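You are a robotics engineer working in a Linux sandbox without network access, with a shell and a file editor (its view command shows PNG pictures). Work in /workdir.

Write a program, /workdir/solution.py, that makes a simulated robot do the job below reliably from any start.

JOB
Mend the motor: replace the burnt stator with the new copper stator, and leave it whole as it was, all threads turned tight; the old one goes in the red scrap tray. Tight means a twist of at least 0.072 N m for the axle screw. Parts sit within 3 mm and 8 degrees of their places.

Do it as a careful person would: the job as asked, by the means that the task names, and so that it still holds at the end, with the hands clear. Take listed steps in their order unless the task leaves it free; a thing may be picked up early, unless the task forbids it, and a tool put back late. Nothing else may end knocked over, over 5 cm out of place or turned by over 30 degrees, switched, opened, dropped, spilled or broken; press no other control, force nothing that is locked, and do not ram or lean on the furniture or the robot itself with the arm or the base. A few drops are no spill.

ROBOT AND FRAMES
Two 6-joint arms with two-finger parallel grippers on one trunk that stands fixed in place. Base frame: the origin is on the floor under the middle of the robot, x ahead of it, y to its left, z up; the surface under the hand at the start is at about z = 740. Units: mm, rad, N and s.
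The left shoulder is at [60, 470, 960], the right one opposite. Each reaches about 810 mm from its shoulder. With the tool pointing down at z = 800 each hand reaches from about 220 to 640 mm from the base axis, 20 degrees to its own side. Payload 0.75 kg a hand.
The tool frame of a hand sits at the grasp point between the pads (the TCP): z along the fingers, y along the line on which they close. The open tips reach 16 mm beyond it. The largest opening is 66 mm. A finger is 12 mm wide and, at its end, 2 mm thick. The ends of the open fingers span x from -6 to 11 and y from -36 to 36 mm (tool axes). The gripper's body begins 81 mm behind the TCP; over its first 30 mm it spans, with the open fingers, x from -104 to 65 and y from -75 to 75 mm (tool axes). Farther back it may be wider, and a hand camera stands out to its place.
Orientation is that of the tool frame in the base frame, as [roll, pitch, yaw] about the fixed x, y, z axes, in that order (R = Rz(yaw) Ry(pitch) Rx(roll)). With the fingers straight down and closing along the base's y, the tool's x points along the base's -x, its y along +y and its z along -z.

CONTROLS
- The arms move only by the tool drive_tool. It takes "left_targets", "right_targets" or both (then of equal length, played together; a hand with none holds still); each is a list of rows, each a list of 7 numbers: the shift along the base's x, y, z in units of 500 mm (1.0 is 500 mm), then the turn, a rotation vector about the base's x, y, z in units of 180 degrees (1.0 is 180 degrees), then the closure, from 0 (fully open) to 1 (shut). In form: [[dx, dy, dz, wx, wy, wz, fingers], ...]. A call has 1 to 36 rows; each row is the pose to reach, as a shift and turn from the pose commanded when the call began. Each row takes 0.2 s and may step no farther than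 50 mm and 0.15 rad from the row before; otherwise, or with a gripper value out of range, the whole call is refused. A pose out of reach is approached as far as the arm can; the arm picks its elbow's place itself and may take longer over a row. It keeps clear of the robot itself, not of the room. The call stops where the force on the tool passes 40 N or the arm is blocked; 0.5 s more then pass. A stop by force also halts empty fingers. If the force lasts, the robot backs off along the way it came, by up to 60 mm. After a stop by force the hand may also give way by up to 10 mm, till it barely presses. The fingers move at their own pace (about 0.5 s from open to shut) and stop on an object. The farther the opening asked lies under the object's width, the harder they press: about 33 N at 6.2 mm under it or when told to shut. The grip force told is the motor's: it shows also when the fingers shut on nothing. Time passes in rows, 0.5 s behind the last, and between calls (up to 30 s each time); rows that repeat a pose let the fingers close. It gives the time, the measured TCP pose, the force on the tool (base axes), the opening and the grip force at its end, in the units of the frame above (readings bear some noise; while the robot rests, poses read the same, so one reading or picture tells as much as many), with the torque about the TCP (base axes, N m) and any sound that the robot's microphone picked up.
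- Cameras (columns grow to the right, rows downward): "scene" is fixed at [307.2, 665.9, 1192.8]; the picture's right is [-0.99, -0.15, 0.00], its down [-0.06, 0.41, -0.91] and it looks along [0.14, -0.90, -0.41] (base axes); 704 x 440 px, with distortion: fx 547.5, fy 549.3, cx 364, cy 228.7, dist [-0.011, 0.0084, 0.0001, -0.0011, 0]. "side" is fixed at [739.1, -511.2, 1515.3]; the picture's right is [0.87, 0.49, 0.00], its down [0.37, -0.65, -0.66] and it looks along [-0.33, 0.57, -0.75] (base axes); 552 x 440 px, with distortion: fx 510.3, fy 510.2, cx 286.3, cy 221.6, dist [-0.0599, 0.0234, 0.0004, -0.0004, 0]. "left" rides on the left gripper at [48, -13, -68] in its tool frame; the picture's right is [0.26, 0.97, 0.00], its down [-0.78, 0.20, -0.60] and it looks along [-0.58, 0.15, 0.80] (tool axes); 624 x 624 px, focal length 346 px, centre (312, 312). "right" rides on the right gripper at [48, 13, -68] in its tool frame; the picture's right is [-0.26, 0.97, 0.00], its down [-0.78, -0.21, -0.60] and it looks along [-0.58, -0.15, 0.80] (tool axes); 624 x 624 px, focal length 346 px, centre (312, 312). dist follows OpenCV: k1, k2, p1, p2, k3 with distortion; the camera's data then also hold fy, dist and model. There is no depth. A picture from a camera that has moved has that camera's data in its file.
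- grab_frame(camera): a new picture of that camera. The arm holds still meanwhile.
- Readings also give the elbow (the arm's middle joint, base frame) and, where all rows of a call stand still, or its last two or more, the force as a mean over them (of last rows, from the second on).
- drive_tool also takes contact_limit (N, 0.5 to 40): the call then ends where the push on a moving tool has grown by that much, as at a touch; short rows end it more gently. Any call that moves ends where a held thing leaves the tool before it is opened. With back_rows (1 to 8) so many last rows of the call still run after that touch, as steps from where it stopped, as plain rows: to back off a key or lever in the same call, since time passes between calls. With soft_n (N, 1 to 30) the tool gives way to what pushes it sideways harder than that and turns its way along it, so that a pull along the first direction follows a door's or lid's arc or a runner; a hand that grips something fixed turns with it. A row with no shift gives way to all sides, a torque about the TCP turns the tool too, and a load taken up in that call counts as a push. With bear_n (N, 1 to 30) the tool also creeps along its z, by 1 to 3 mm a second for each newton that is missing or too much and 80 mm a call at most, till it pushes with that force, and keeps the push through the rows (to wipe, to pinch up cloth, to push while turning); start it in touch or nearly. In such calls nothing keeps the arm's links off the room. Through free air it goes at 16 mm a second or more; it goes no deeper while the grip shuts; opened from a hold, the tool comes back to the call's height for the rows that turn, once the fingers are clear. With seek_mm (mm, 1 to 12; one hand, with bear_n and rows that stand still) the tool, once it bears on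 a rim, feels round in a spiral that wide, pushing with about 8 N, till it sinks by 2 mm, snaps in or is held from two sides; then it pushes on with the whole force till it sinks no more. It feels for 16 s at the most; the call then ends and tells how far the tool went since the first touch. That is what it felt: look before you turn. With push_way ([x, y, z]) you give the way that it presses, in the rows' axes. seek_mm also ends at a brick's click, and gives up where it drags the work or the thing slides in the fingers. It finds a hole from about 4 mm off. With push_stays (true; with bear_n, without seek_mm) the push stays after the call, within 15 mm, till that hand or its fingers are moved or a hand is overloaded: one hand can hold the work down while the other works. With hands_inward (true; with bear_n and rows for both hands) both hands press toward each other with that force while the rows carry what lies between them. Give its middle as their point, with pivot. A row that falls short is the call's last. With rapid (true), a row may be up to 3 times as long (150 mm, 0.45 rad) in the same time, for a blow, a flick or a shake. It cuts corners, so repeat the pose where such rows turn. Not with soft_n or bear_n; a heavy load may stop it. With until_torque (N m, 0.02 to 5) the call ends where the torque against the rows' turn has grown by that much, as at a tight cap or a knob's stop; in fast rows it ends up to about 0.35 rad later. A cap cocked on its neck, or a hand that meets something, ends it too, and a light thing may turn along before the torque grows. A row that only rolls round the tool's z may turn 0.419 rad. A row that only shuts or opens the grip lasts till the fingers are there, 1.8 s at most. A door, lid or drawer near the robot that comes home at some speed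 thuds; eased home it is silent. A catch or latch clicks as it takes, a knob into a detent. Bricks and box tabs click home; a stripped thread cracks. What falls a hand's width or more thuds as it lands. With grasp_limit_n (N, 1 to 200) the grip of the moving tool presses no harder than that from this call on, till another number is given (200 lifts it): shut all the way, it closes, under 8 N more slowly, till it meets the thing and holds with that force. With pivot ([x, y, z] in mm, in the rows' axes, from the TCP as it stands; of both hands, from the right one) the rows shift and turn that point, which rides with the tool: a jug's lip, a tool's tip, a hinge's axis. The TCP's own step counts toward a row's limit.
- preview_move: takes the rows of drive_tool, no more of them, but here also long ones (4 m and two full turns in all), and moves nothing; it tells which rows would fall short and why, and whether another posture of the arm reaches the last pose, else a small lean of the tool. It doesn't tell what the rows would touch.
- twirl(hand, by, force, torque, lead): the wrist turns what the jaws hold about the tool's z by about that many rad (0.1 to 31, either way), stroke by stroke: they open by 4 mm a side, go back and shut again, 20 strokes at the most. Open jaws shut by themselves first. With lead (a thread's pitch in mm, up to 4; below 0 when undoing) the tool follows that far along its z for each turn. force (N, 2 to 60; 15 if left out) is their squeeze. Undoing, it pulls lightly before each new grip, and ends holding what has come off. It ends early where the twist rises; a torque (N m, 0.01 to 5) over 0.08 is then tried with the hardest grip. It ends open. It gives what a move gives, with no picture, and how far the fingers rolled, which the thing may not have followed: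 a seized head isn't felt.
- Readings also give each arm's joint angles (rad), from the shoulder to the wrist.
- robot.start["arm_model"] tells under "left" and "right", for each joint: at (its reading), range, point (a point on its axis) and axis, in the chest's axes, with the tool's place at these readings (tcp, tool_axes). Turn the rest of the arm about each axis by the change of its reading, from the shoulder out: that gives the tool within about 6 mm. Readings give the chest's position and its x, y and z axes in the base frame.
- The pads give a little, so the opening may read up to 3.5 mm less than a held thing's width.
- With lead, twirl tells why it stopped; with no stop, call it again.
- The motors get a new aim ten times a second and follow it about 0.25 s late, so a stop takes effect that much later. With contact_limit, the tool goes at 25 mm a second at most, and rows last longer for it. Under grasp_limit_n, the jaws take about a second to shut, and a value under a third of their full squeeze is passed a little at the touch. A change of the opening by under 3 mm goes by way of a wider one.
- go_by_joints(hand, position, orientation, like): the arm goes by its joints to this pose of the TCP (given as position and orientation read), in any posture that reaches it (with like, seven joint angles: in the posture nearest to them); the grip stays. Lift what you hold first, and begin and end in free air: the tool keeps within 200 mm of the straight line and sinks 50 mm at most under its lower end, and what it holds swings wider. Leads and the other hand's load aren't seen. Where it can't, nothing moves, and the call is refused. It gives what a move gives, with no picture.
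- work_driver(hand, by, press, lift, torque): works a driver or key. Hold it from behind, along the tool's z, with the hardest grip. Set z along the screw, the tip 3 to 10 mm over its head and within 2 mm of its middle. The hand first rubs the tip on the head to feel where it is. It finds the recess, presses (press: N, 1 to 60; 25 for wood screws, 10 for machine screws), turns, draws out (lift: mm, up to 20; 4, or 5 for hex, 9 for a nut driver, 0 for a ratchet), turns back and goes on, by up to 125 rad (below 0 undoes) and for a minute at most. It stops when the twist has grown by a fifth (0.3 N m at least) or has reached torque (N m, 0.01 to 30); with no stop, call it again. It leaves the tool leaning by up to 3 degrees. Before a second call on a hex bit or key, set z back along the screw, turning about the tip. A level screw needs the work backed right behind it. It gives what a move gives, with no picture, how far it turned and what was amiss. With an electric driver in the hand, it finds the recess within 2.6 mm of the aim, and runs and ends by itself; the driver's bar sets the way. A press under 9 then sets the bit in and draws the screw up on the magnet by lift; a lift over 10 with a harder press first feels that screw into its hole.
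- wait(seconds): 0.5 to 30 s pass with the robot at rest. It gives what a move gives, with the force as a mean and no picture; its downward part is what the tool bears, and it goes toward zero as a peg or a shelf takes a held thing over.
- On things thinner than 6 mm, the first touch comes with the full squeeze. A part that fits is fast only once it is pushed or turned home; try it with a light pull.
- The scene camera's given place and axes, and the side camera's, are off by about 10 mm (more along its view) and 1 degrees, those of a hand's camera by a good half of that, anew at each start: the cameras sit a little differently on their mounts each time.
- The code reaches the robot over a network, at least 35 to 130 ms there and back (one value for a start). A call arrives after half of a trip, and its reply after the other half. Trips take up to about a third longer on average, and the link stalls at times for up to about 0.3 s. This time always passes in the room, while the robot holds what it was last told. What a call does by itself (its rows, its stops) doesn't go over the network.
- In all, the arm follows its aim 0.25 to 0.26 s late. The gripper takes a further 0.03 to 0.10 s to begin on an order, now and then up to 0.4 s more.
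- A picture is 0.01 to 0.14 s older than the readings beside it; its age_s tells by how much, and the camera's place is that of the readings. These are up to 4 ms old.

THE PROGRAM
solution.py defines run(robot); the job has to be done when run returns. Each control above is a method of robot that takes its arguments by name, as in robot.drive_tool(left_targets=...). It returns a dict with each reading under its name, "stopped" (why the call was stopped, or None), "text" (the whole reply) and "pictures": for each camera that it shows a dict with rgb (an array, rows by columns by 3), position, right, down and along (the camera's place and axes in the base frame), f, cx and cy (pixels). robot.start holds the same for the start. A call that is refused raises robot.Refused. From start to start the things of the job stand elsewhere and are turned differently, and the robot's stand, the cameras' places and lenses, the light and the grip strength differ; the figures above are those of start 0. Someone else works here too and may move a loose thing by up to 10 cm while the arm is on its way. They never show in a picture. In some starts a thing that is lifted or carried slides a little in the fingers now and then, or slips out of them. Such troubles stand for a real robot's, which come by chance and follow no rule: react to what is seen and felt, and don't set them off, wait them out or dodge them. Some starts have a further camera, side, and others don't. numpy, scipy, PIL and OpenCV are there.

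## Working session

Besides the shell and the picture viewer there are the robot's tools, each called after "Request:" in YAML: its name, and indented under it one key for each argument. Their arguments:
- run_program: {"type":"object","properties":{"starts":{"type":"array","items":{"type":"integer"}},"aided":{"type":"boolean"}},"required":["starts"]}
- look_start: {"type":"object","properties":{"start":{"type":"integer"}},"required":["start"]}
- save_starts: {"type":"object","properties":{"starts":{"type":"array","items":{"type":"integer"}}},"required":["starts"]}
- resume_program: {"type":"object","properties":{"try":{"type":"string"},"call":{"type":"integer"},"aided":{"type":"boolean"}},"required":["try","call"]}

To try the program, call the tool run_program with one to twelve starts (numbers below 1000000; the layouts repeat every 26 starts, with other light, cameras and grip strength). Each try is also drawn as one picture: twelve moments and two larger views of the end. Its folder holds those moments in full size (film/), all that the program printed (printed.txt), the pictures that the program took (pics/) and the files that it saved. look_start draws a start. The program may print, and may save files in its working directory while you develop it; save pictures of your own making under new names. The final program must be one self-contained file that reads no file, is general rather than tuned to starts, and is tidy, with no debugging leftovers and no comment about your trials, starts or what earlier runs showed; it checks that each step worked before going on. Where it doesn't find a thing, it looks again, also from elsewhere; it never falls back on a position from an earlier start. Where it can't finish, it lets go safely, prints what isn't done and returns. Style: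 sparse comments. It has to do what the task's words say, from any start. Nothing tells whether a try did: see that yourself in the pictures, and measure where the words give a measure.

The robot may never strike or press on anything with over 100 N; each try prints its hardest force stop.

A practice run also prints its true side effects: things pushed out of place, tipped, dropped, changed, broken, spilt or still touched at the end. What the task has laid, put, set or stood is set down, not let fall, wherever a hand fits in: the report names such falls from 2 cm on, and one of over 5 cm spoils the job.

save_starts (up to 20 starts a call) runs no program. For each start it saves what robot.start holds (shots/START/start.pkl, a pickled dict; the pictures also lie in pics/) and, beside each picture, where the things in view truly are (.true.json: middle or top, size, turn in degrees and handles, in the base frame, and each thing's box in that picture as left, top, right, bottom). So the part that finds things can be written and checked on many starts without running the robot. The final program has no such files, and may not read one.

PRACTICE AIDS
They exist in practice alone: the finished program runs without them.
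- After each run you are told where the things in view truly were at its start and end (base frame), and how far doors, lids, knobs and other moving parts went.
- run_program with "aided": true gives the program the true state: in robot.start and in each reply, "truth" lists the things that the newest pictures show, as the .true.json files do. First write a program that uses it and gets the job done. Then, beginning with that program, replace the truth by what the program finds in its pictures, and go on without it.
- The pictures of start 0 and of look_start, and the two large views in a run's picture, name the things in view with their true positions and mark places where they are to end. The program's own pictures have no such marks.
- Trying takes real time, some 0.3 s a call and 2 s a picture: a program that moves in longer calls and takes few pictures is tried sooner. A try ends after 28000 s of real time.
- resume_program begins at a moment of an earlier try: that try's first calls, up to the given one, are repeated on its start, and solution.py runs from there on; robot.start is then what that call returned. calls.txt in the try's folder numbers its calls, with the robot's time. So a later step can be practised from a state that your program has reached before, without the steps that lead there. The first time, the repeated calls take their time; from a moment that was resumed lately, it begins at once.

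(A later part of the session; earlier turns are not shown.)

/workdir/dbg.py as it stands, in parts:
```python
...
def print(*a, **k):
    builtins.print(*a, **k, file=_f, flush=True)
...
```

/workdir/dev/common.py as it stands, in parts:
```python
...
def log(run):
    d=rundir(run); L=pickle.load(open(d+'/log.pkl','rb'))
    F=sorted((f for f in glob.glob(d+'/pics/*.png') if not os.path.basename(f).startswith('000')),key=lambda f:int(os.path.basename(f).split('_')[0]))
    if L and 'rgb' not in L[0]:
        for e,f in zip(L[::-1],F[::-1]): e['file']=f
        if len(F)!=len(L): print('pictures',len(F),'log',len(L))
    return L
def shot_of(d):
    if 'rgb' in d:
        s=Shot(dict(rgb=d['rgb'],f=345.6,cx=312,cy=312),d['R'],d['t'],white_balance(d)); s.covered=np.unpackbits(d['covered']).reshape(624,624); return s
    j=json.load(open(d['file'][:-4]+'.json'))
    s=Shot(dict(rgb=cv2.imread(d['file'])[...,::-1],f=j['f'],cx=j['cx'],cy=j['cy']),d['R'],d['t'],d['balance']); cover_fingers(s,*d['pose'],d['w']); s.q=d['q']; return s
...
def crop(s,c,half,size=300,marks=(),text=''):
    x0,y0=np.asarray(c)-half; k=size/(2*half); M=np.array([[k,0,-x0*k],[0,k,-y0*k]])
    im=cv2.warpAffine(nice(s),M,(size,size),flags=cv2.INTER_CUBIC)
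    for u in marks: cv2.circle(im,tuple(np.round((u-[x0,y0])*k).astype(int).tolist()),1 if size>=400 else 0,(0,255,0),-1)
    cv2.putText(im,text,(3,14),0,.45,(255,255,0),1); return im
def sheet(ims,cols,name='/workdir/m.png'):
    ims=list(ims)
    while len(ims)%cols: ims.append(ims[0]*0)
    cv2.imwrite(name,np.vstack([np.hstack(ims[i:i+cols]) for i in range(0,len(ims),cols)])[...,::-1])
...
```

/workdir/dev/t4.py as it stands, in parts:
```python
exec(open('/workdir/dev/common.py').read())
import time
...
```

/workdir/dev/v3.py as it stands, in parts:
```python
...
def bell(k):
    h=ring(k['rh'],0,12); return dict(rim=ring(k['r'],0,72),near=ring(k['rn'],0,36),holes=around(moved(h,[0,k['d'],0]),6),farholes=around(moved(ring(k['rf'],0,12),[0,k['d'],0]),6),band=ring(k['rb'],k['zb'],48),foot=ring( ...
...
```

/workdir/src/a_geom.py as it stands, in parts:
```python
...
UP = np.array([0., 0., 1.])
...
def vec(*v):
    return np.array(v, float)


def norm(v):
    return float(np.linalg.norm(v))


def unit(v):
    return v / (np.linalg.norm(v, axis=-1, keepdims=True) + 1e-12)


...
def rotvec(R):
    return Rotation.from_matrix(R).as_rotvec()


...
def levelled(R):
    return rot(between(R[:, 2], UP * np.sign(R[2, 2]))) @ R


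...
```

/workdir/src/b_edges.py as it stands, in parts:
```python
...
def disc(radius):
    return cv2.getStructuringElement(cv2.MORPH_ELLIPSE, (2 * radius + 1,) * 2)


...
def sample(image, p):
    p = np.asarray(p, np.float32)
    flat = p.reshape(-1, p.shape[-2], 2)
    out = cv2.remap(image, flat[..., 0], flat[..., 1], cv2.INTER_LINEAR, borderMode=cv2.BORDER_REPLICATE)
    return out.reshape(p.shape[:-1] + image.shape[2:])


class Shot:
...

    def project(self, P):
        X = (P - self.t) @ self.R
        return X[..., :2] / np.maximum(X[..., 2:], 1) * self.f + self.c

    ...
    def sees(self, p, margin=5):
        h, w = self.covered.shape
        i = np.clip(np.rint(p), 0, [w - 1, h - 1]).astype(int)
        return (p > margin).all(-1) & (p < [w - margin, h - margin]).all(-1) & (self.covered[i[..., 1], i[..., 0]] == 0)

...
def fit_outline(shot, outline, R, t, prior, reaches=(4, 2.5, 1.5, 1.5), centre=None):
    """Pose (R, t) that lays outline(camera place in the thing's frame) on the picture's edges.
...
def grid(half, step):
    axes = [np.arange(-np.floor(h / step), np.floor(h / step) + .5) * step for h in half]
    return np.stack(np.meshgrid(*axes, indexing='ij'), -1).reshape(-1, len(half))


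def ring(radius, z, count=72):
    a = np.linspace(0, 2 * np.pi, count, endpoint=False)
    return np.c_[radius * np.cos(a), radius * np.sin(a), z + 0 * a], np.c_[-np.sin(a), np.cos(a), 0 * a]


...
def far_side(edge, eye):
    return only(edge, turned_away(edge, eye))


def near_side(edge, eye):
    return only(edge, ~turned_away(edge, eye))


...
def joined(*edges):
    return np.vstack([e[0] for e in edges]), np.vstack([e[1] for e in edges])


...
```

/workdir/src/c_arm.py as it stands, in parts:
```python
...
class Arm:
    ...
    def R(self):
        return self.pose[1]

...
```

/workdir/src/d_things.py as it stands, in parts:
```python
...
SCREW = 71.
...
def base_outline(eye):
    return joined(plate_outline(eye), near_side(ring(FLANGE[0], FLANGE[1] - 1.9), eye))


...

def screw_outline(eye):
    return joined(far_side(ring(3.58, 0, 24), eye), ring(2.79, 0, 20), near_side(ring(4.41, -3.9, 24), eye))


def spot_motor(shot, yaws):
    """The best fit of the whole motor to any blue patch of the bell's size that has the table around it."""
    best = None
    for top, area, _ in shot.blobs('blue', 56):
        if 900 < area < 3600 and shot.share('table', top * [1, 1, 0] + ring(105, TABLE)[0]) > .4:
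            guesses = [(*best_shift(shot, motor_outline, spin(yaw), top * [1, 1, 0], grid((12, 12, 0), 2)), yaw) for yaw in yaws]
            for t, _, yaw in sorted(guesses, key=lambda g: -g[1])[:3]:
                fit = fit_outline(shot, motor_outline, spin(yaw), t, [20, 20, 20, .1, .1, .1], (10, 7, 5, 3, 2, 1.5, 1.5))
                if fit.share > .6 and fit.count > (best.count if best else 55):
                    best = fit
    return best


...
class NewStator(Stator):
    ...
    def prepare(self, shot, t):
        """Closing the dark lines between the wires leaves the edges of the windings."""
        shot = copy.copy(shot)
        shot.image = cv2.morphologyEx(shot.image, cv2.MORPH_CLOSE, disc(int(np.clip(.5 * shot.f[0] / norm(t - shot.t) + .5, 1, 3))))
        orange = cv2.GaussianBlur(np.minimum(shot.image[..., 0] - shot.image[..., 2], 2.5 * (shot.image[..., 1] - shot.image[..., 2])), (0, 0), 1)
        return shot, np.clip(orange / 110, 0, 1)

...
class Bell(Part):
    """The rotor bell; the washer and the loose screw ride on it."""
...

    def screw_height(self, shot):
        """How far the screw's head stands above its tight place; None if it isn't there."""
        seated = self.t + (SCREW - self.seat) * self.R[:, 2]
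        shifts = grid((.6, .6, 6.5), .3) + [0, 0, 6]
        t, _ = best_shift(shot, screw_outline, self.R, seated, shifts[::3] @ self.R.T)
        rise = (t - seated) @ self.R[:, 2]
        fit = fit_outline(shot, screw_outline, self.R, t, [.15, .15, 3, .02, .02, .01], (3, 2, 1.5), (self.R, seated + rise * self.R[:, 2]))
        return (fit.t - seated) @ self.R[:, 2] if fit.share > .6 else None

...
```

View /workdir/m.png

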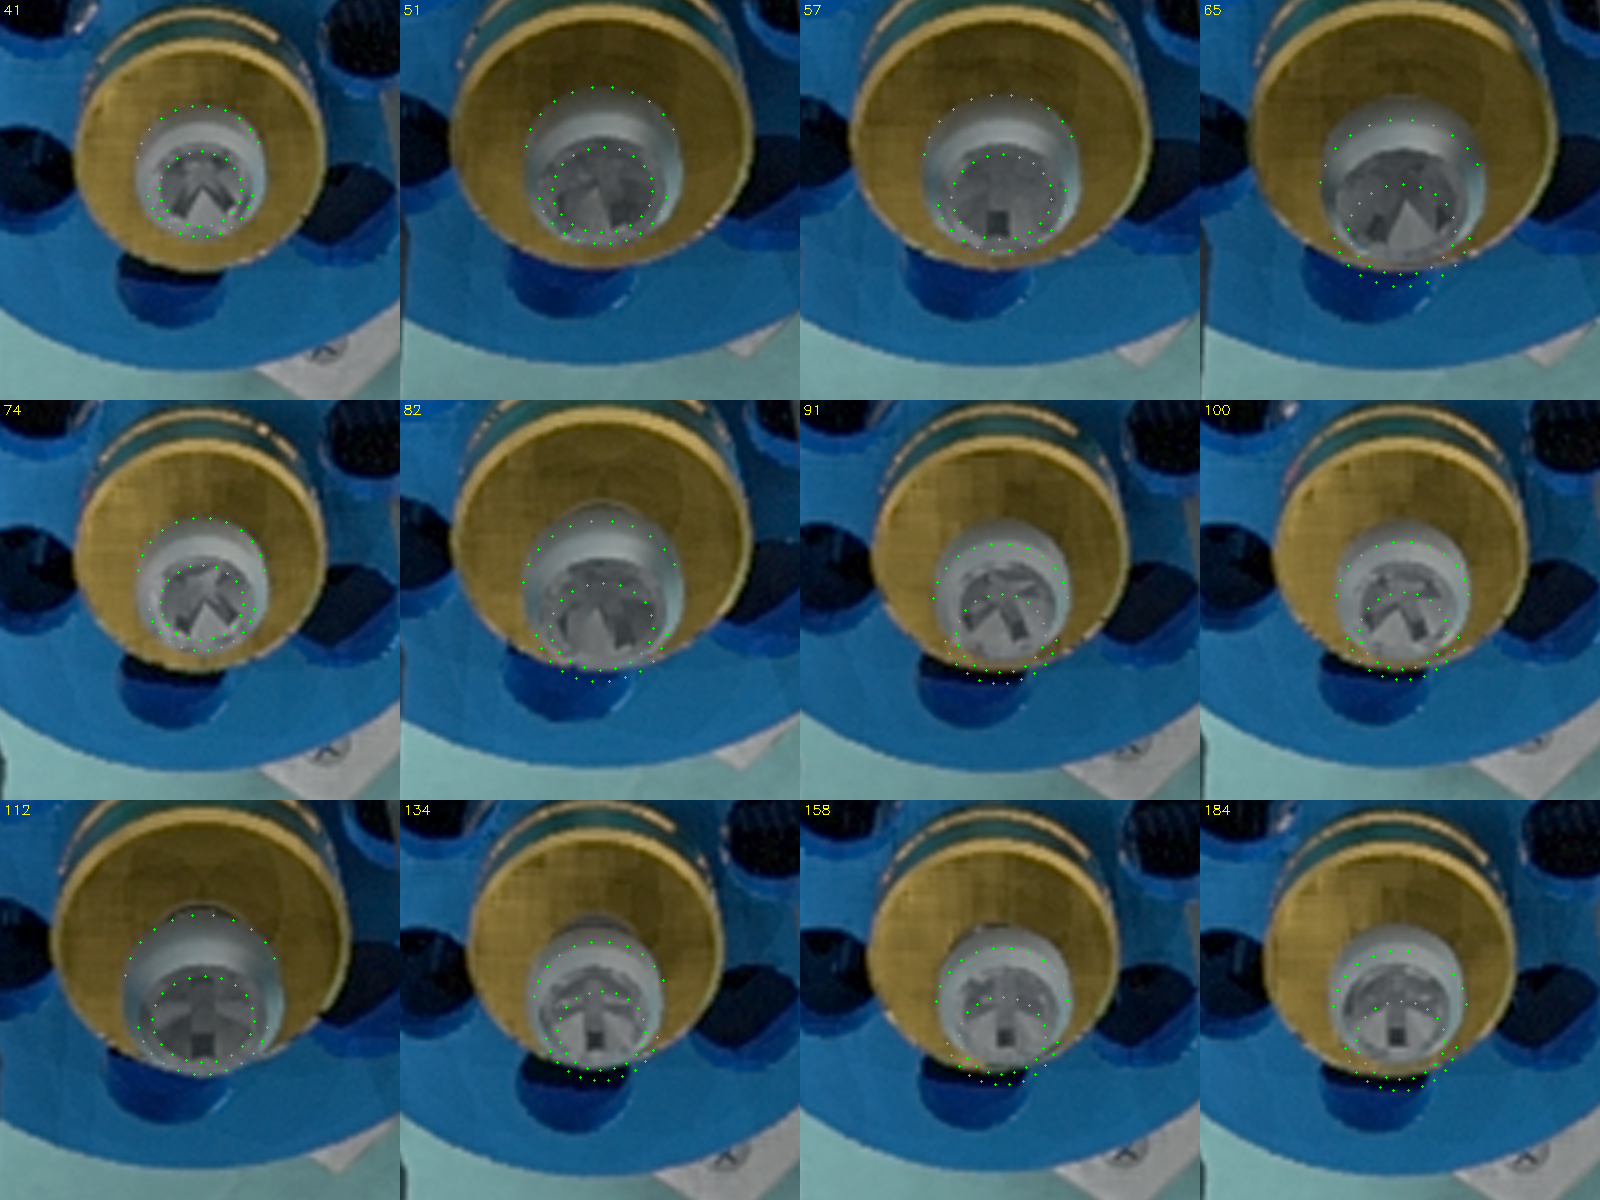

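```bash
cd /workdir && cat dev/t4.py; cat > dev/t5.py <<'E'
exec(open('/workdir/dev/common.py').read())
L=log(sys.argv[1]); ims=[]
for d in L:
    if d['fits'] and d['w']<30:
        s=shot_of(d); b=Bell(); _,b.R,b.t=d['fits'][0]; b.R=levelled(b.R)
        seated = b.t + 13*UP
        g=copy.copy(s); g.image=np.repeat((255*s.image.min(2)/(s.image.max(2)+20))[...,None],3,2)
        ims.append(crop(g,s.project(seated+2*UP),50,400,(),'%d'%d['n']))
sheet(ims[:12],4)
E
python3 dev/t5.py 029
```

```text
exec(open('/workdir/dev/common.py').read())
import time
for T in (Part,Tray,BurntStator): T.least_match=-1; T.least_share=-1
c=vec(473.68,-155.15,749.3)
A,B,C,D=log('013'),log('015'),log('014'),log('017')
def S(d): s=shot_of(d); s.t=s.t-c; return s
def P(f): return 'm%.2f s%.2f n%d'%(f.match,f.share,f.count), f.t, np.degrees(between(UP,f.R[:,2])).round(1), round(np.degrees(azimuth(f.R[:,0])),1)
for T,ds in ((Bell,[A[i] for i in (0,1,2,3,4,5,6)]+[B[12],B[13]]+D[:10]),(Bearing,[A[9],A[10],A[11],A[14]]),(BurntStator,[A[9],A[14],A[15],A[16],C[1]])):
    for d in ds:
        p=T(); s=S(d); t0=time.time(); f=p.fit(s,p.R,p.t,(3,3,3),(.01,.01,.5)); p.R,p.t=f.R,f.t
        g=fit_outline(s,base_outline,np.eye(3),np.zeros(3),[2,2,2,.004,.004,.01])
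        print(T.name,d['tag'],*P(f),'%.1fs'%(time.time()-t0),p.screw_height(s) if T is Bell else '','base %.2f %d'%(g.share,g.count),g.t)
for T,ds in ((Bell,[A[8],B[7],B[8],C[1]]),(Bearing,[A[13],B[0],B[1]]),(BurntStator,[A[13],A[8],B[0]])):
    for d in ds:
        for f in T().search(S(d)): print('search',T.name,d['tag'],*P(f))
for T,ds in ((Bell,[A[6],A[7],B[9],B[10],B[11]]),(Bearing,[A[11],A[12],B[2],B[3],B[4],B[5]]),(BurntStator,[A[16],A[17],C[0],C[1],C[2],C[3]])):
    for d in ds:
        s=S(d); p,R=d['p']-c,d['Rt']; t=p+R@vec(3,0,10-T.depth); f=T().fit(s,R@DOWN,t,(5,.3,5),(.02,.3,.5),R)
        print('held',T.name,d['tag'],*P(f),(f.t-p)@R)
```

View /workdir/m.png

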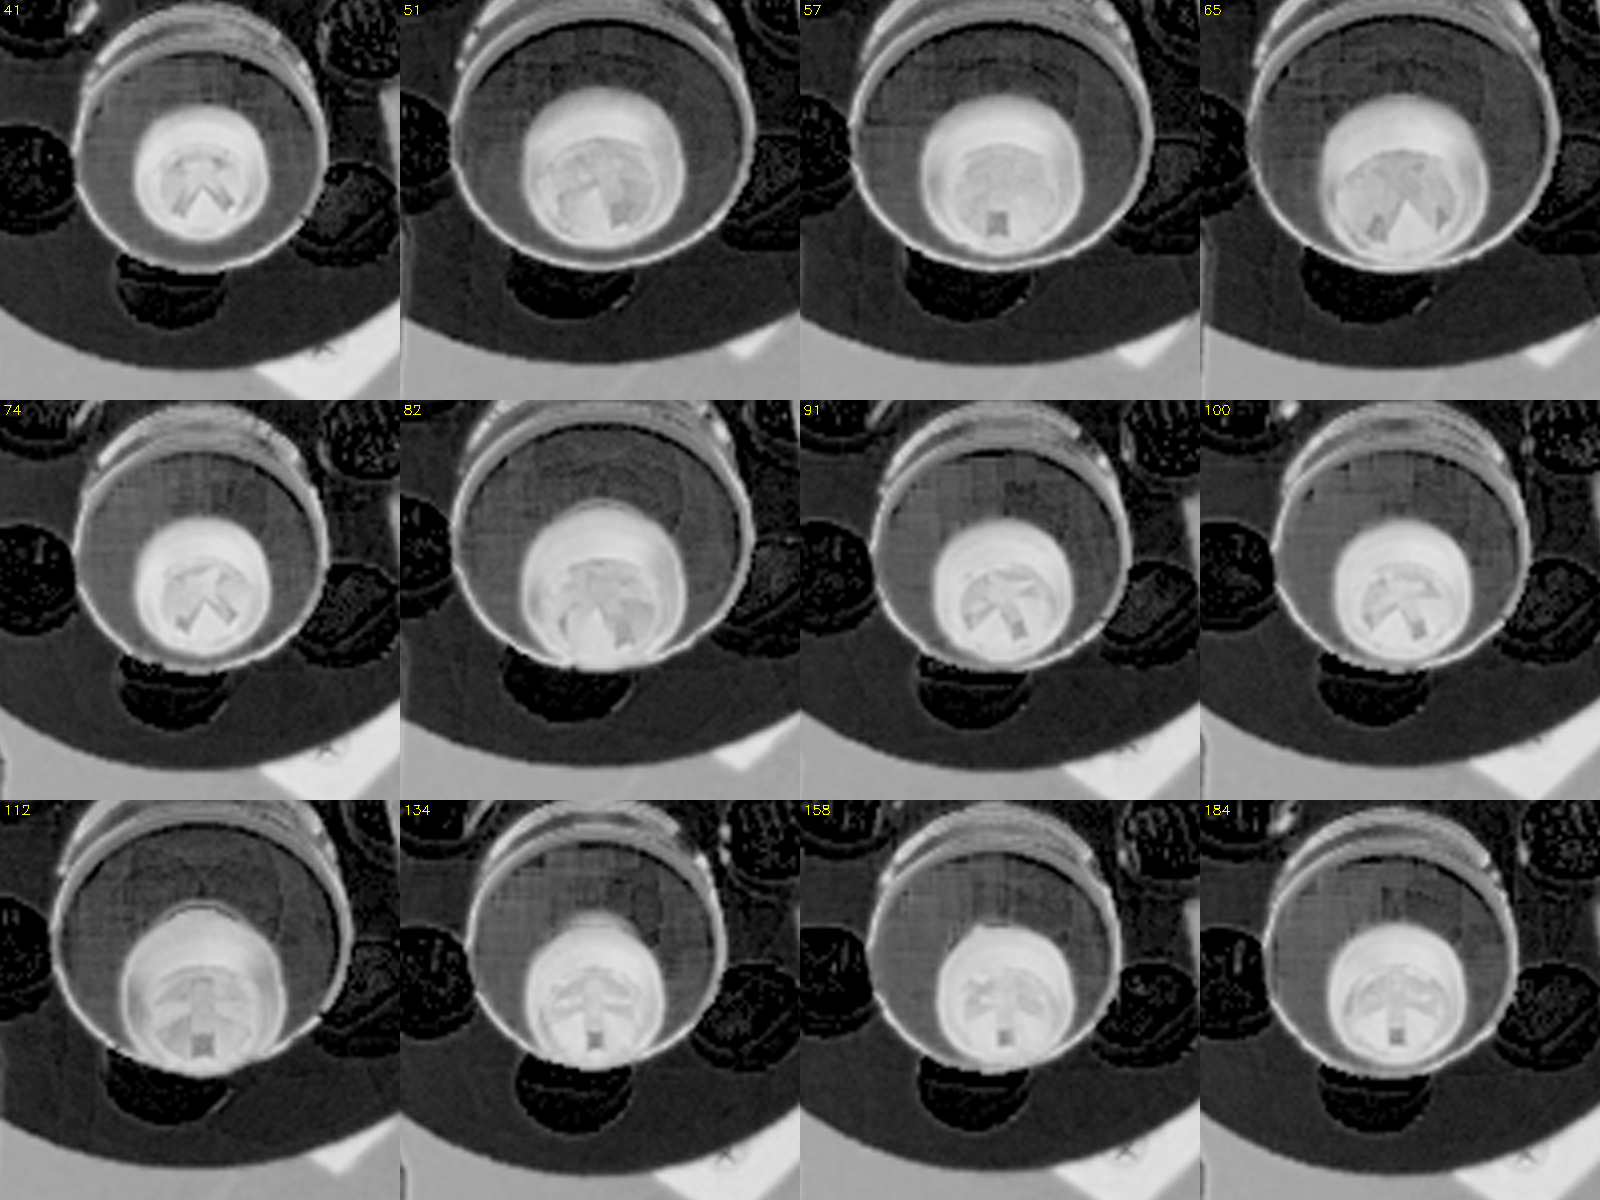

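```bash
cd /workdir && python3 - <<'E'
import re
def sub(f,a,b,n=1):
    s=open(f).read(); assert s.count(a)>=1,(f,a); open(f,'w').write(s.replace(a,b) if n==0 else s.replace(a,b,n))
open('dev/ed.py','w').write('''def sub(f,a,b,n=1):
    f='/workdir/'+f if '/' in f or f.endswith('.py') else __import__('glob').glob('/workdir/src/'+f+'*')[0]
    s=open(f).read(); assert s.count(a)==n or (n==0 and a in s),(f,s.count(a),a); open(f,'w').write(s.replace(a,b))
def cut(f,a,b,new=''):
    f='/workdir/'+f if '/' in f or f.endswith('.py') else __import__('glob').glob('/workdir/src/'+f+'*')[0]
    s=open(f).read(); assert s.count(a)==1,(f,s.count(a),a); i=s.index(a); j=len(s) if b is None else s.index(b,i+1); open(f,'w').write(s[:i]+new+s[j:])
''')
E
python3 - <<'E'
exec(open('/workdir/dev/ed.py').read())
sub('b','''    def project(self, P):''','''    def redrawn(self, image):
        shot = copy.copy(self)
        shot.image, shot.cache = image, {}
        return shot

    def project(self, P):''')
cut('d','def screw_outline','def spot_motor')
sub('d','''        shot = copy.copy(shot)
        shot.image = cv2.morphologyEx(shot.image, cv2.MORPH_CLOSE, disc(int(np.clip(.5 * shot.f[0] / norm(t - shot.t) + .5, 1, 3))))
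''','''        size = int(np.clip(.5 * shot.f[0] / norm(t - shot.t) + .5, 1, 3))
        shot = shot.redrawn(cv2.morphologyEx(shot.image, cv2.MORPH_CLOSE, disc(size)))
''')
cut('d','    def screw_height',None,'''
class Screw(Thing):
    """The head of the axle screw, grey on the brass washer."""
    name, step = 'screw', .5

    def prepare(self, shot, t):
        grey = shot.image.min(2) / (shot.image.max(2) + 20)
        return shot.redrawn(np.dstack([150 * grey] * 3)), np.clip((grey - .35) / .3, 0, 1)

    def outline(self, eye, grow=0.):
        return joined(far_side(ring(3.58 + grow, 0, 32), eye), near_side(ring(4.41 + grow, -3.9, 32), eye))

    def areas(self, eye):
        return np.vstack([self.outline(eye, -grow)[0] for grow in (.6, 1.5)]), self.outline(eye, .8)[0]

    def rise(self, shot, bell):
        """How far the head stands above its tight place on the bell; None if it isn't there."""
        tight = bell.t + (SCREW - bell.seat) * bell.R[:, 2]
        fit = self.fit(shot, bell.R, tight + 4 * bell.R[:, 2], (.2, .2, 6), (.02, .02, 0), bell.R)
        if fit:
            self.t = fit.t
            return (fit.t - tight) @ bell.R[:, 2]

    def recess(self, shot):
        P = grid((2.4, 2.4, 0), .3)
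        return sample(cv2.GaussianBlur(shot.image.mean(2), (0, 0), 1), shot.project(P[np.linalg.norm(P, axis=1) < 2.4] + self.t))
''')
E
cat > dev/t5.py <<'E'
exec(open('/workdir/dev/common.py').read())
L=log(sys.argv[1]); ims=[]; before=None
for d in L:
    if d['fits'] and d['w']<30 and d['fits'][0][0]=='rotor bell':
        s=shot_of(d); b=Bell(); _,b.R,b.t=d['fits'][0]; b.R=levelled(b.R)
        c=Screw(); r=c.rise(s,b); rec=c.recess(s); f=c.fit(s,b.R,b.t+17*UP,(.2,.2,6),(.02,.02,0))
        print(d['n'],'%.2f'%r,c.t-b.t,'m%.2f s%.2f'%(f.match,f.share),before is not None and np.corrcoef(rec,before)[0,1].round(2),d['truth']['axle screw'][1]); before=rec
        ims.append(crop(s,s.project(b.t+15*UP),50,300,s.project(c.outline(s.t-c.t)[0]+c.t),'%d'%d['n']))
sheet(ims[:15],5)
E
python3 dev/t5.py 029
```

```text
41 1.40 [ 0.11  0.09 14.4 ] m0.92 s0.68 False -90.0
51 1.68 [ 0.14  0.12 14.68] m0.87 s0.62 0.41 -118.0
57 2.43 [ 0.22  0.04 15.43] m0.80 s0.83 -0.7 -147.0Traceback (most recent call last):
  File "/workdir/dev/t5.py", line 6, in <module>
    c=Screw(); r=c.rise(s,b); rec=c.recess(s); f=c.fit(s,b.R,b.t+17*UP,(.2,.2,6),(.02,.02,0))
                                  ~~~~~~~~^^^
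  File "/workdir/src/d_things.py", line 250, in recess
    return sample(cv2.GaussianBlur(shot.image.mean(2), (0, 0), 1), shot.project(P[np.linalg.norm(P, axis=1) < 2.4] + self.t))
                                                                                ~~~~~~~~~~~~~~~~~~~~~~~~~~~~~~~~~~~^~~~~~~~
TypeError: unsupported operand type(s) for +: 'float' and 'NoneType'
```

```bash
cd /workdir && cat > dev/t5.py <<'E'
exec(open('/workdir/dev/common.py').read())
Screw.least_share=-1
L=log(sys.argv[1]); ims=[]; before=None
for d in L:
    if d['fits'] and d['w']<30 and d['fits'][0][0]=='rotor bell':
        s=shot_of(d); b=Bell(); _,b.R,b.t=d['fits'][0]; b.R=levelled(b.R)
        c=Screw(); r=c.rise(s,b); rec=c.recess(s); f=c.fit(s,b.R,b.t+17*UP,(.2,.2,6),(.02,.02,0))
        print(d['n'],'%.2f'%r,c.t-b.t,'m%.2f s%.2f'%(f.match,f.share),before is not None and np.corrcoef(rec,before)[0,1].round(2),d['truth']['axle screw'][1]); before=rec
        ims.append(crop(c.prepare(s,0)[0],s.project(b.t+15*UP),40,400,s.project(c.outline(s.t-c.t)[0]+c.t),'%d'%d['n']))
sheet(ims[:8],4)
E
python3 dev/t5.py 029
```

```text
41 1.40 [ 0.11  0.09 14.4 ] m0.92 s0.68 False -90.0
51 1.68 [ 0.14  0.12 14.68] m0.87 s0.62 0.41 -118.0
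57 2.43 [ 0.22  0.04 15.43] m0.80 s0.83 -0.7 -147.0
65 3.65 [-0.02  0.02 16.65] m0.87 s0.41 0.23 -176.0
74 3.22 [ 0.06  0.08 16.22] m0.89 s0.55 0.66 -176.0
82 3.94 [ 0.03  0.15 16.94] m0.81 s0.65 0.28 156.0
91 3.72 [ 0.04  0.11 16.72] m0.82 s0.47 0.46 156.0
100 3.87 [-0.01  0.12 16.87] m0.81 s0.53 0.96 156.0
112 4.60 [ 0.23  0.11 17.6 ] m0.78 s0.74 -0.36 129.0
134 4.91 [ 0.05  0.01 17.91] m0.75 s0.53 0.32 129.0
158 5.69 [-0.19  0.13 18.69] m0.67 s0.60 -0.09 129.0
184 4.47 [ 0.08  0.08 17.47] m0.79 s0.53 0.05 129.0
210 3.87 [-0.06  0.15 16.87] m0.89 s0.56 0.7 129.0
234 3.27 [ 0.02 -0.03 16.27] m0.32 s0.59 0.2 129.0
259 4.08 [ 0.17 -0.12 17.08] m0.86 s0.41 0.34 129.0
```

View /workdir/m.png

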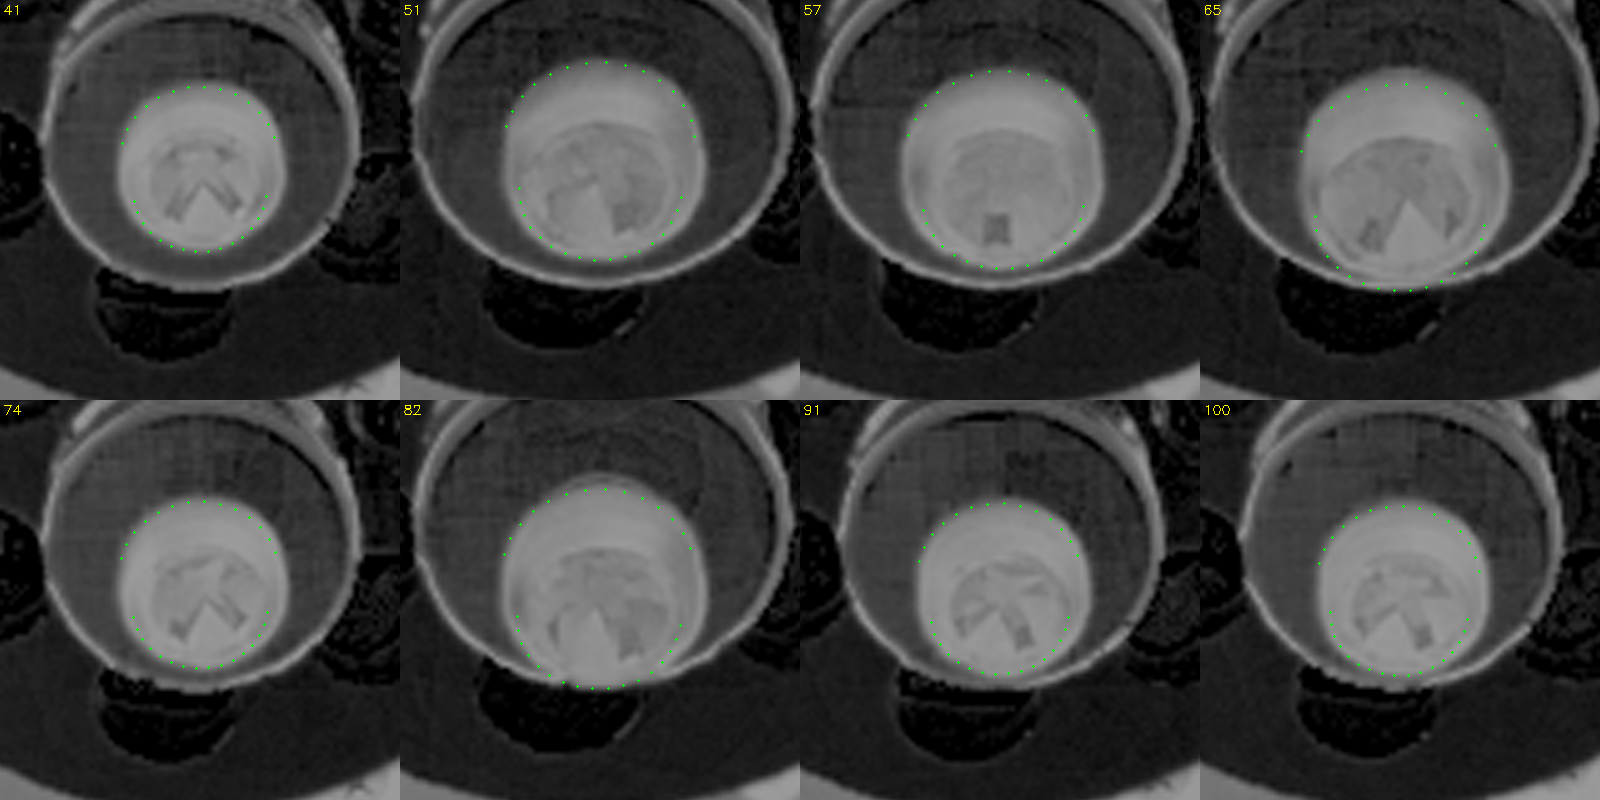

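```bash
cd /workdir && cat > dev/t5.py <<'E'
exec(open('/workdir/dev/common.py').read())
Screw.least_share=-1
L=log(sys.argv[1]); S=[]
for d in L:
    if d['fits'] and d['w']<30 and d['fits'][0][0]=='rotor bell':
        s=shot_of(d); f = fit_outline(s, base_outline, np.eye(3), np.zeros(3), [2, 2, 1.5, .004, .004, .01], (9, 6, 4, 2.5, 1.5, 1.5))
        b=d['fits'][0][2]-f.t; s.t=s.t-f.t; S.append((d,s,f,b))
for r1,r2,h in ((3.58,4.41,3.9),(4,4.5,3.3),(4.2,4.5,3.),(4.3,4.5,2.8),(4.4,4.5,2.6),(4.2,4.6,2.8),(4.4,4.6,2.4)):
    Screw.outline=lambda self,eye,grow=0.: joined(far_side(ring(r1 + grow, -3.9+h, 32), eye), near_side(ring(r2 + grow, -3.9, 32), eye))
    F=[Screw().fit(s,np.eye(3),vec(0,0,75),(.3,.3,6),(.02,.02,0)) for d,s,f,b in S]
    print(r1,r2,h,'share %.2f'%np.mean([f.share for f in F]),np.array([f.t[2]-71 for f in F]).round(1))
for (d,s,f,b),g in zip(S,F): print(d['n'],'%.2f %d'%(f.share,f.count),f.t,'bell',b,'screw',g.t)
E
python3 dev/t5.py 029
```

```text
3.58 4.41 3.9 share 0.64 [2.3 1.1 2.1 3.  3.8 3.9 4.3 4.6 4.5 5.3 6.4 5.7 4.8 4.9 5.6]
4 4.5 3.3 share 0.70 [2.1 1.4 2.  2.5 4.2 3.9 4.5 4.5 4.2 5.3 5.2 5.7 5.2 7.1 4.9]
4.2 4.5 3.0 share 0.76 [2.3 1.5 2.1 2.6 3.9 3.9 4.5 4.5 4.3 5.2 5.  5.4 5.4 6.6 5.6]
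4.3 4.5 2.8 share 0.81 [2.2 1.6 2.2 2.7 4.3 3.9 4.8 4.6 4.4 5.3 4.9 5.8 5.7 6.5 5.9]
4.4 4.5 2.6 share 0.86 [2.2 1.7 2.3 2.8 4.5 3.9 4.9 4.8 4.6 5.3 5.2 6.1 5.9 6.6 6.1]
4.2 4.6 2.8 share 0.82 [2.4 1.5 2.1 2.7 4.7 3.9 5.3 4.8 4.2 5.2 5.4 5.8 6.2 6.9 6.4]
4.4 4.6 2.4 share 0.92 [2.4 1.7 2.3 3.  4.8 4.  5.4 5.2 4.5 5.2 5.7 6.5 6.3 6.7 6.4]
41 0.96 95 [-0.12  0.78 -0.17] bell [ 0.44 -0.08 59.36] screw [ 0.5  -0.12 73.39]
51 0.83 68 [0.54 0.4  1.28] bell [-0.39  0.19 57.19] screw [ 0.12  0.37 72.7 ]
57 0.82 67 [0.84 0.18 1.4 ] bell [-0.45  0.25 57.23] screw [-0.02  0.4  73.34]
65 0.84 68 [0.73 0.27 1.1 ] bell [-0.44  0.29 57.21] screw [-0.01  0.46 73.97]
74 0.92 90 [-0.37  0.84 -0.85] bell [ 0.63 -0.15 59.61] screw [ 0.73 -0.19 75.77]
82 0.81 67 [0.85 0.36 1.25] bell [-0.5   0.18 57.27] screw [ 0.04  0.34 75.03]
91 0.92 90 [-0.24  1.12 -0.71] bell [ 0.65 -0.16 59.65] screw [ 0.7  -0.21 76.42]
100 0.93 89 [-0.42  1.12 -0.8 ] bell [ 0.66 -0.21 59.52] screw [ 0.61 -0.31 76.16]
112 0.81 67 [0.95 0.31 1.45] bell [-0.56  0.23 57.24] screw [-0.09  0.42 75.53]
134 0.77 74 [ 0.49 -0.46  1.25] bell [-0.12 -0.13 57.5 ] screw [-0.01  0.42 76.23]
158 0.94 91 [-0.78  0.38 -0.56] bell [ 0.61 -0.02 59.61] screw [ 0.56 -0.26 76.73]
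184 0.94 92 [-0.47  0.39 -0.42] bell [ 0.69 -0.64 59.65] screw [ 0.73 -0.2  77.5 ]
210 0.96 93 [-0.98  0.34 -0.02] bell [ 0.2  -0.71 59.25] screw [ 0.72 -0.2  77.28]
234 0.69 68 [0.23 0.24 0.13] bell [ 0.36  0.03 58.77] screw [ 0.34  0.03 77.74]
259 0.97 96 [-0.66  0.43 -0.18] bell [ 0.23 -0.72 59.18] screw [ 0.72 -0.16 77.38]
```

```bash
cd /workdir && cat dev/shape.py | head -60; cat > dev/t6.py <<'E'
exec(open('/workdir/dev/common.py').read())
L=log(sys.argv[1]); ims=[]
for d in L:
    if d['n'] in map(int,sys.argv[2:]):
        s=shot_of(d); f = fit_outline(s, base_outline, np.eye(3), np.zeros(3), [2, 2, 1.5, .004, .004, .01], (9, 6, 4, 2.5, 1.5, 1.5))
        P=base_outline((s.t-f.t)@f.R)[0]@f.R.T+f.t
        print(f.t,f.share,np.degrees(rotvec(f.R)))
        ims.append(crop(s,(312,230),230,900,s.project(P),'%d'%d['n']))
sheet(ims,2)
E
python3 dev/t6.py 029 65 74
```

```text
exec(open('/workdir/dev/common.py').read())
from scipy.optimize import least_squares
def seg(a,b,n):
    a,b=vec(*a),vec(*b); return a+np.linspace(0,1,n)[:,None]*(b-a), np.tile(unit(b-a),(n,1))
def around(e,n):
    return joined(*[(e[0]@spin(k*2*np.pi/n).T,e[1]@spin(k*2*np.pi/n).T) for k in range(n)])
def stator(k):
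    return dict(hub=ring(k['rh'],0,30),bore=ring(k['rb'],0,18),
      side=around(joined(seg((11,-k['w1'],k['zw']),(17,-k['w2'],k['zw']),3),seg((17,k['w2'],k['zw']),(11,k['w1'],k['zw']),3)),12),
      outer=around(seg((k['ro'],-2.5,k['zo']),(k['ro'],2.5,k['zo']),3),12),
      top=around(seg((k['rt'],-3,k['zt']),(k['rt'],3,k['zt']),3),12), bottom=around(seg((k['rt'],-3,k['zb']),(k['rt'],3,k['zb']),3),12))
def stator_vis(g,eye):
    v={n:np.ones(len(e[0]),bool) for n,e in g.items()}
    v['top']=turned_away(g['top'],eye); v['bottom']=~turned_away(g['bottom'],eye); v['outer']=~turned_away(g['outer'],eye)
    return v
def bundle(model,vis,K,items,reaches=(3,2,1.5,1.5),fixed=()):
    names=[n for n in K if n not in fixed]
    for reach in reaches:
        obs=[]
        for it in items:
            s,R,t=it[:3]; g=model(K); v=vis(g,(s.t-t)@R); m=np.concatenate([v[n] for n in g]); lab=np.concatenate([[n]*len(g[n][0]) for n in g]); P,T=joined(*g.values())
            p,n=s.across(P@R.T+t,T@R.T); off,st=s.edges(p,n,reach); m&=s.sees(p)&(st>2); obs.append((m,p+off[:,None]*n,n,lab,st))
        def res(x,split=False):
            k=dict(K); k.update(zip(names,x)); P=joined(*model(k).values())[0]; out=[]
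            for i,(it,(m,goal,n,lab,st)) in enumerate(zip(items,obs)):
                y=x[len(names)+6*i:][:6]; R=rot(y[3:])@it[1]; t=it[2]+y[:3]
                out.append(((it[0].project(P@R.T+t)-goal)*n).sum(1)[m])
                if not split: out.append(y/[20,20,20,1,1,1]); 
                if not split and len(it)>3: out.append(np.repeat(np.r_[(t[2]-it[3])/1.5,(tilt(R)-it[4])/.02 if it[4] else R[0,2]/.01,0 if it[4] else R[1,2]/.01]*.1,10))
            return out if split else np.concatenate(out)
        x=least_squares(res,np.r_[[K[n] for n in names],np.zeros(6*len(items))],loss='cauchy',f_scale=reach/4,max_nfev=12,x_scale='jac').x
        e=res(x,True); K.update(zip(names,x))
        for i,it in enumerate(items): y=x[len(names)+6*i:][:6]; it[1]=rot(y[3:])@it[1]; it[2]=it[2]+y[:3]
    print({n:round(float(v),2) for n,v in K.items()})
    lab=np.concatenate([o[3][o[0]] for o in obs]); st=np.concatenate([o[4][o[0]] for o in obs]); e=np.concatenate(e)
    for n in dict.fromkeys(lab): print('  ',n,'n',(lab==n).sum(),'mad %.2f'%np.median(np.abs(e[lab==n])),'in %.2f'%(np.abs(e[lab==n])<.9).mean(),'strength %.0f'%np.median(st[lab==n]))
def marks(model,vis,K,it):
    s,R,t=it[:3]; g=model(K); v=vis(g,(s.t-t)@R); P=np.vstack([g[n][0][v[n]] for n in g]); return s.project(P@R.T+t)
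[0.73 0.27 1.1 ] 0.8395061728395061 [-0.05  0.03 -0.2 ]
[-0.37  0.84 -0.85] 0.9183673469387755 [ 0.13  0.03 -0.21]
```

View /workdir/m.png

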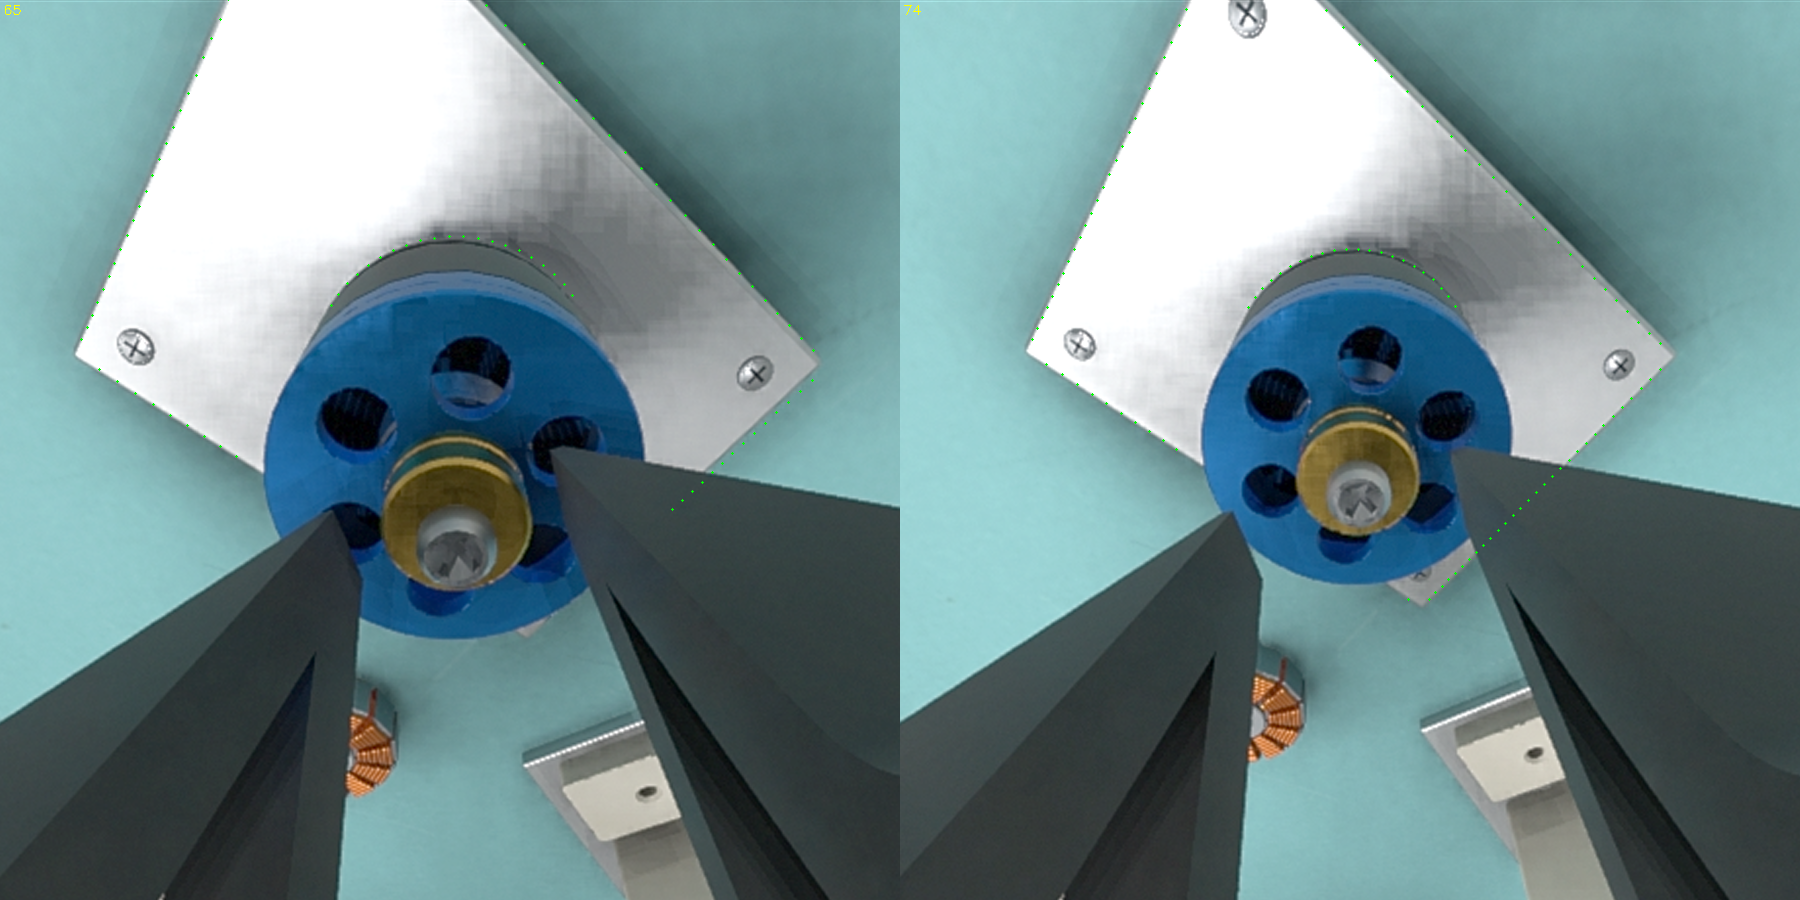

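```bash
cd /workdir && cat > dev/t6.py <<'E'
exec(open('/workdir/dev/common.py').read())
L=log(sys.argv[1]); ims=[]
for d in L:
    if d['n'] in map(int,sys.argv[2:]):
        s=shot_of(d); print(d['n'],s.t)
        g=s.redrawn(np.dstack([255*s.image.min(2)/(s.image.max(2)+20)]*3))
        C=[vec(a*41,b*56,0) for a in (-1,1) for b in (-1,1)]+[unit(s.t*[1,1,0])*24+22*UP]
        C=[c for c in C if s.sees(s.project(c))][-3:]
        for c in C:
            for x in (s,g): ims.append(crop(x,s.project(c),30,300,(),'%d %s'%(d['n'],c.round())))
sheet(ims,6)
E
python3 dev/t6.py 029 65 74 116 120
```

```text
65 [ 30.96  25.16 136.7 ]
74 [ 32.97  27.22 158.27]
116 [-38.14  -8.86 155.75]
120 [-37.46  -9.61 111.5 ]
```

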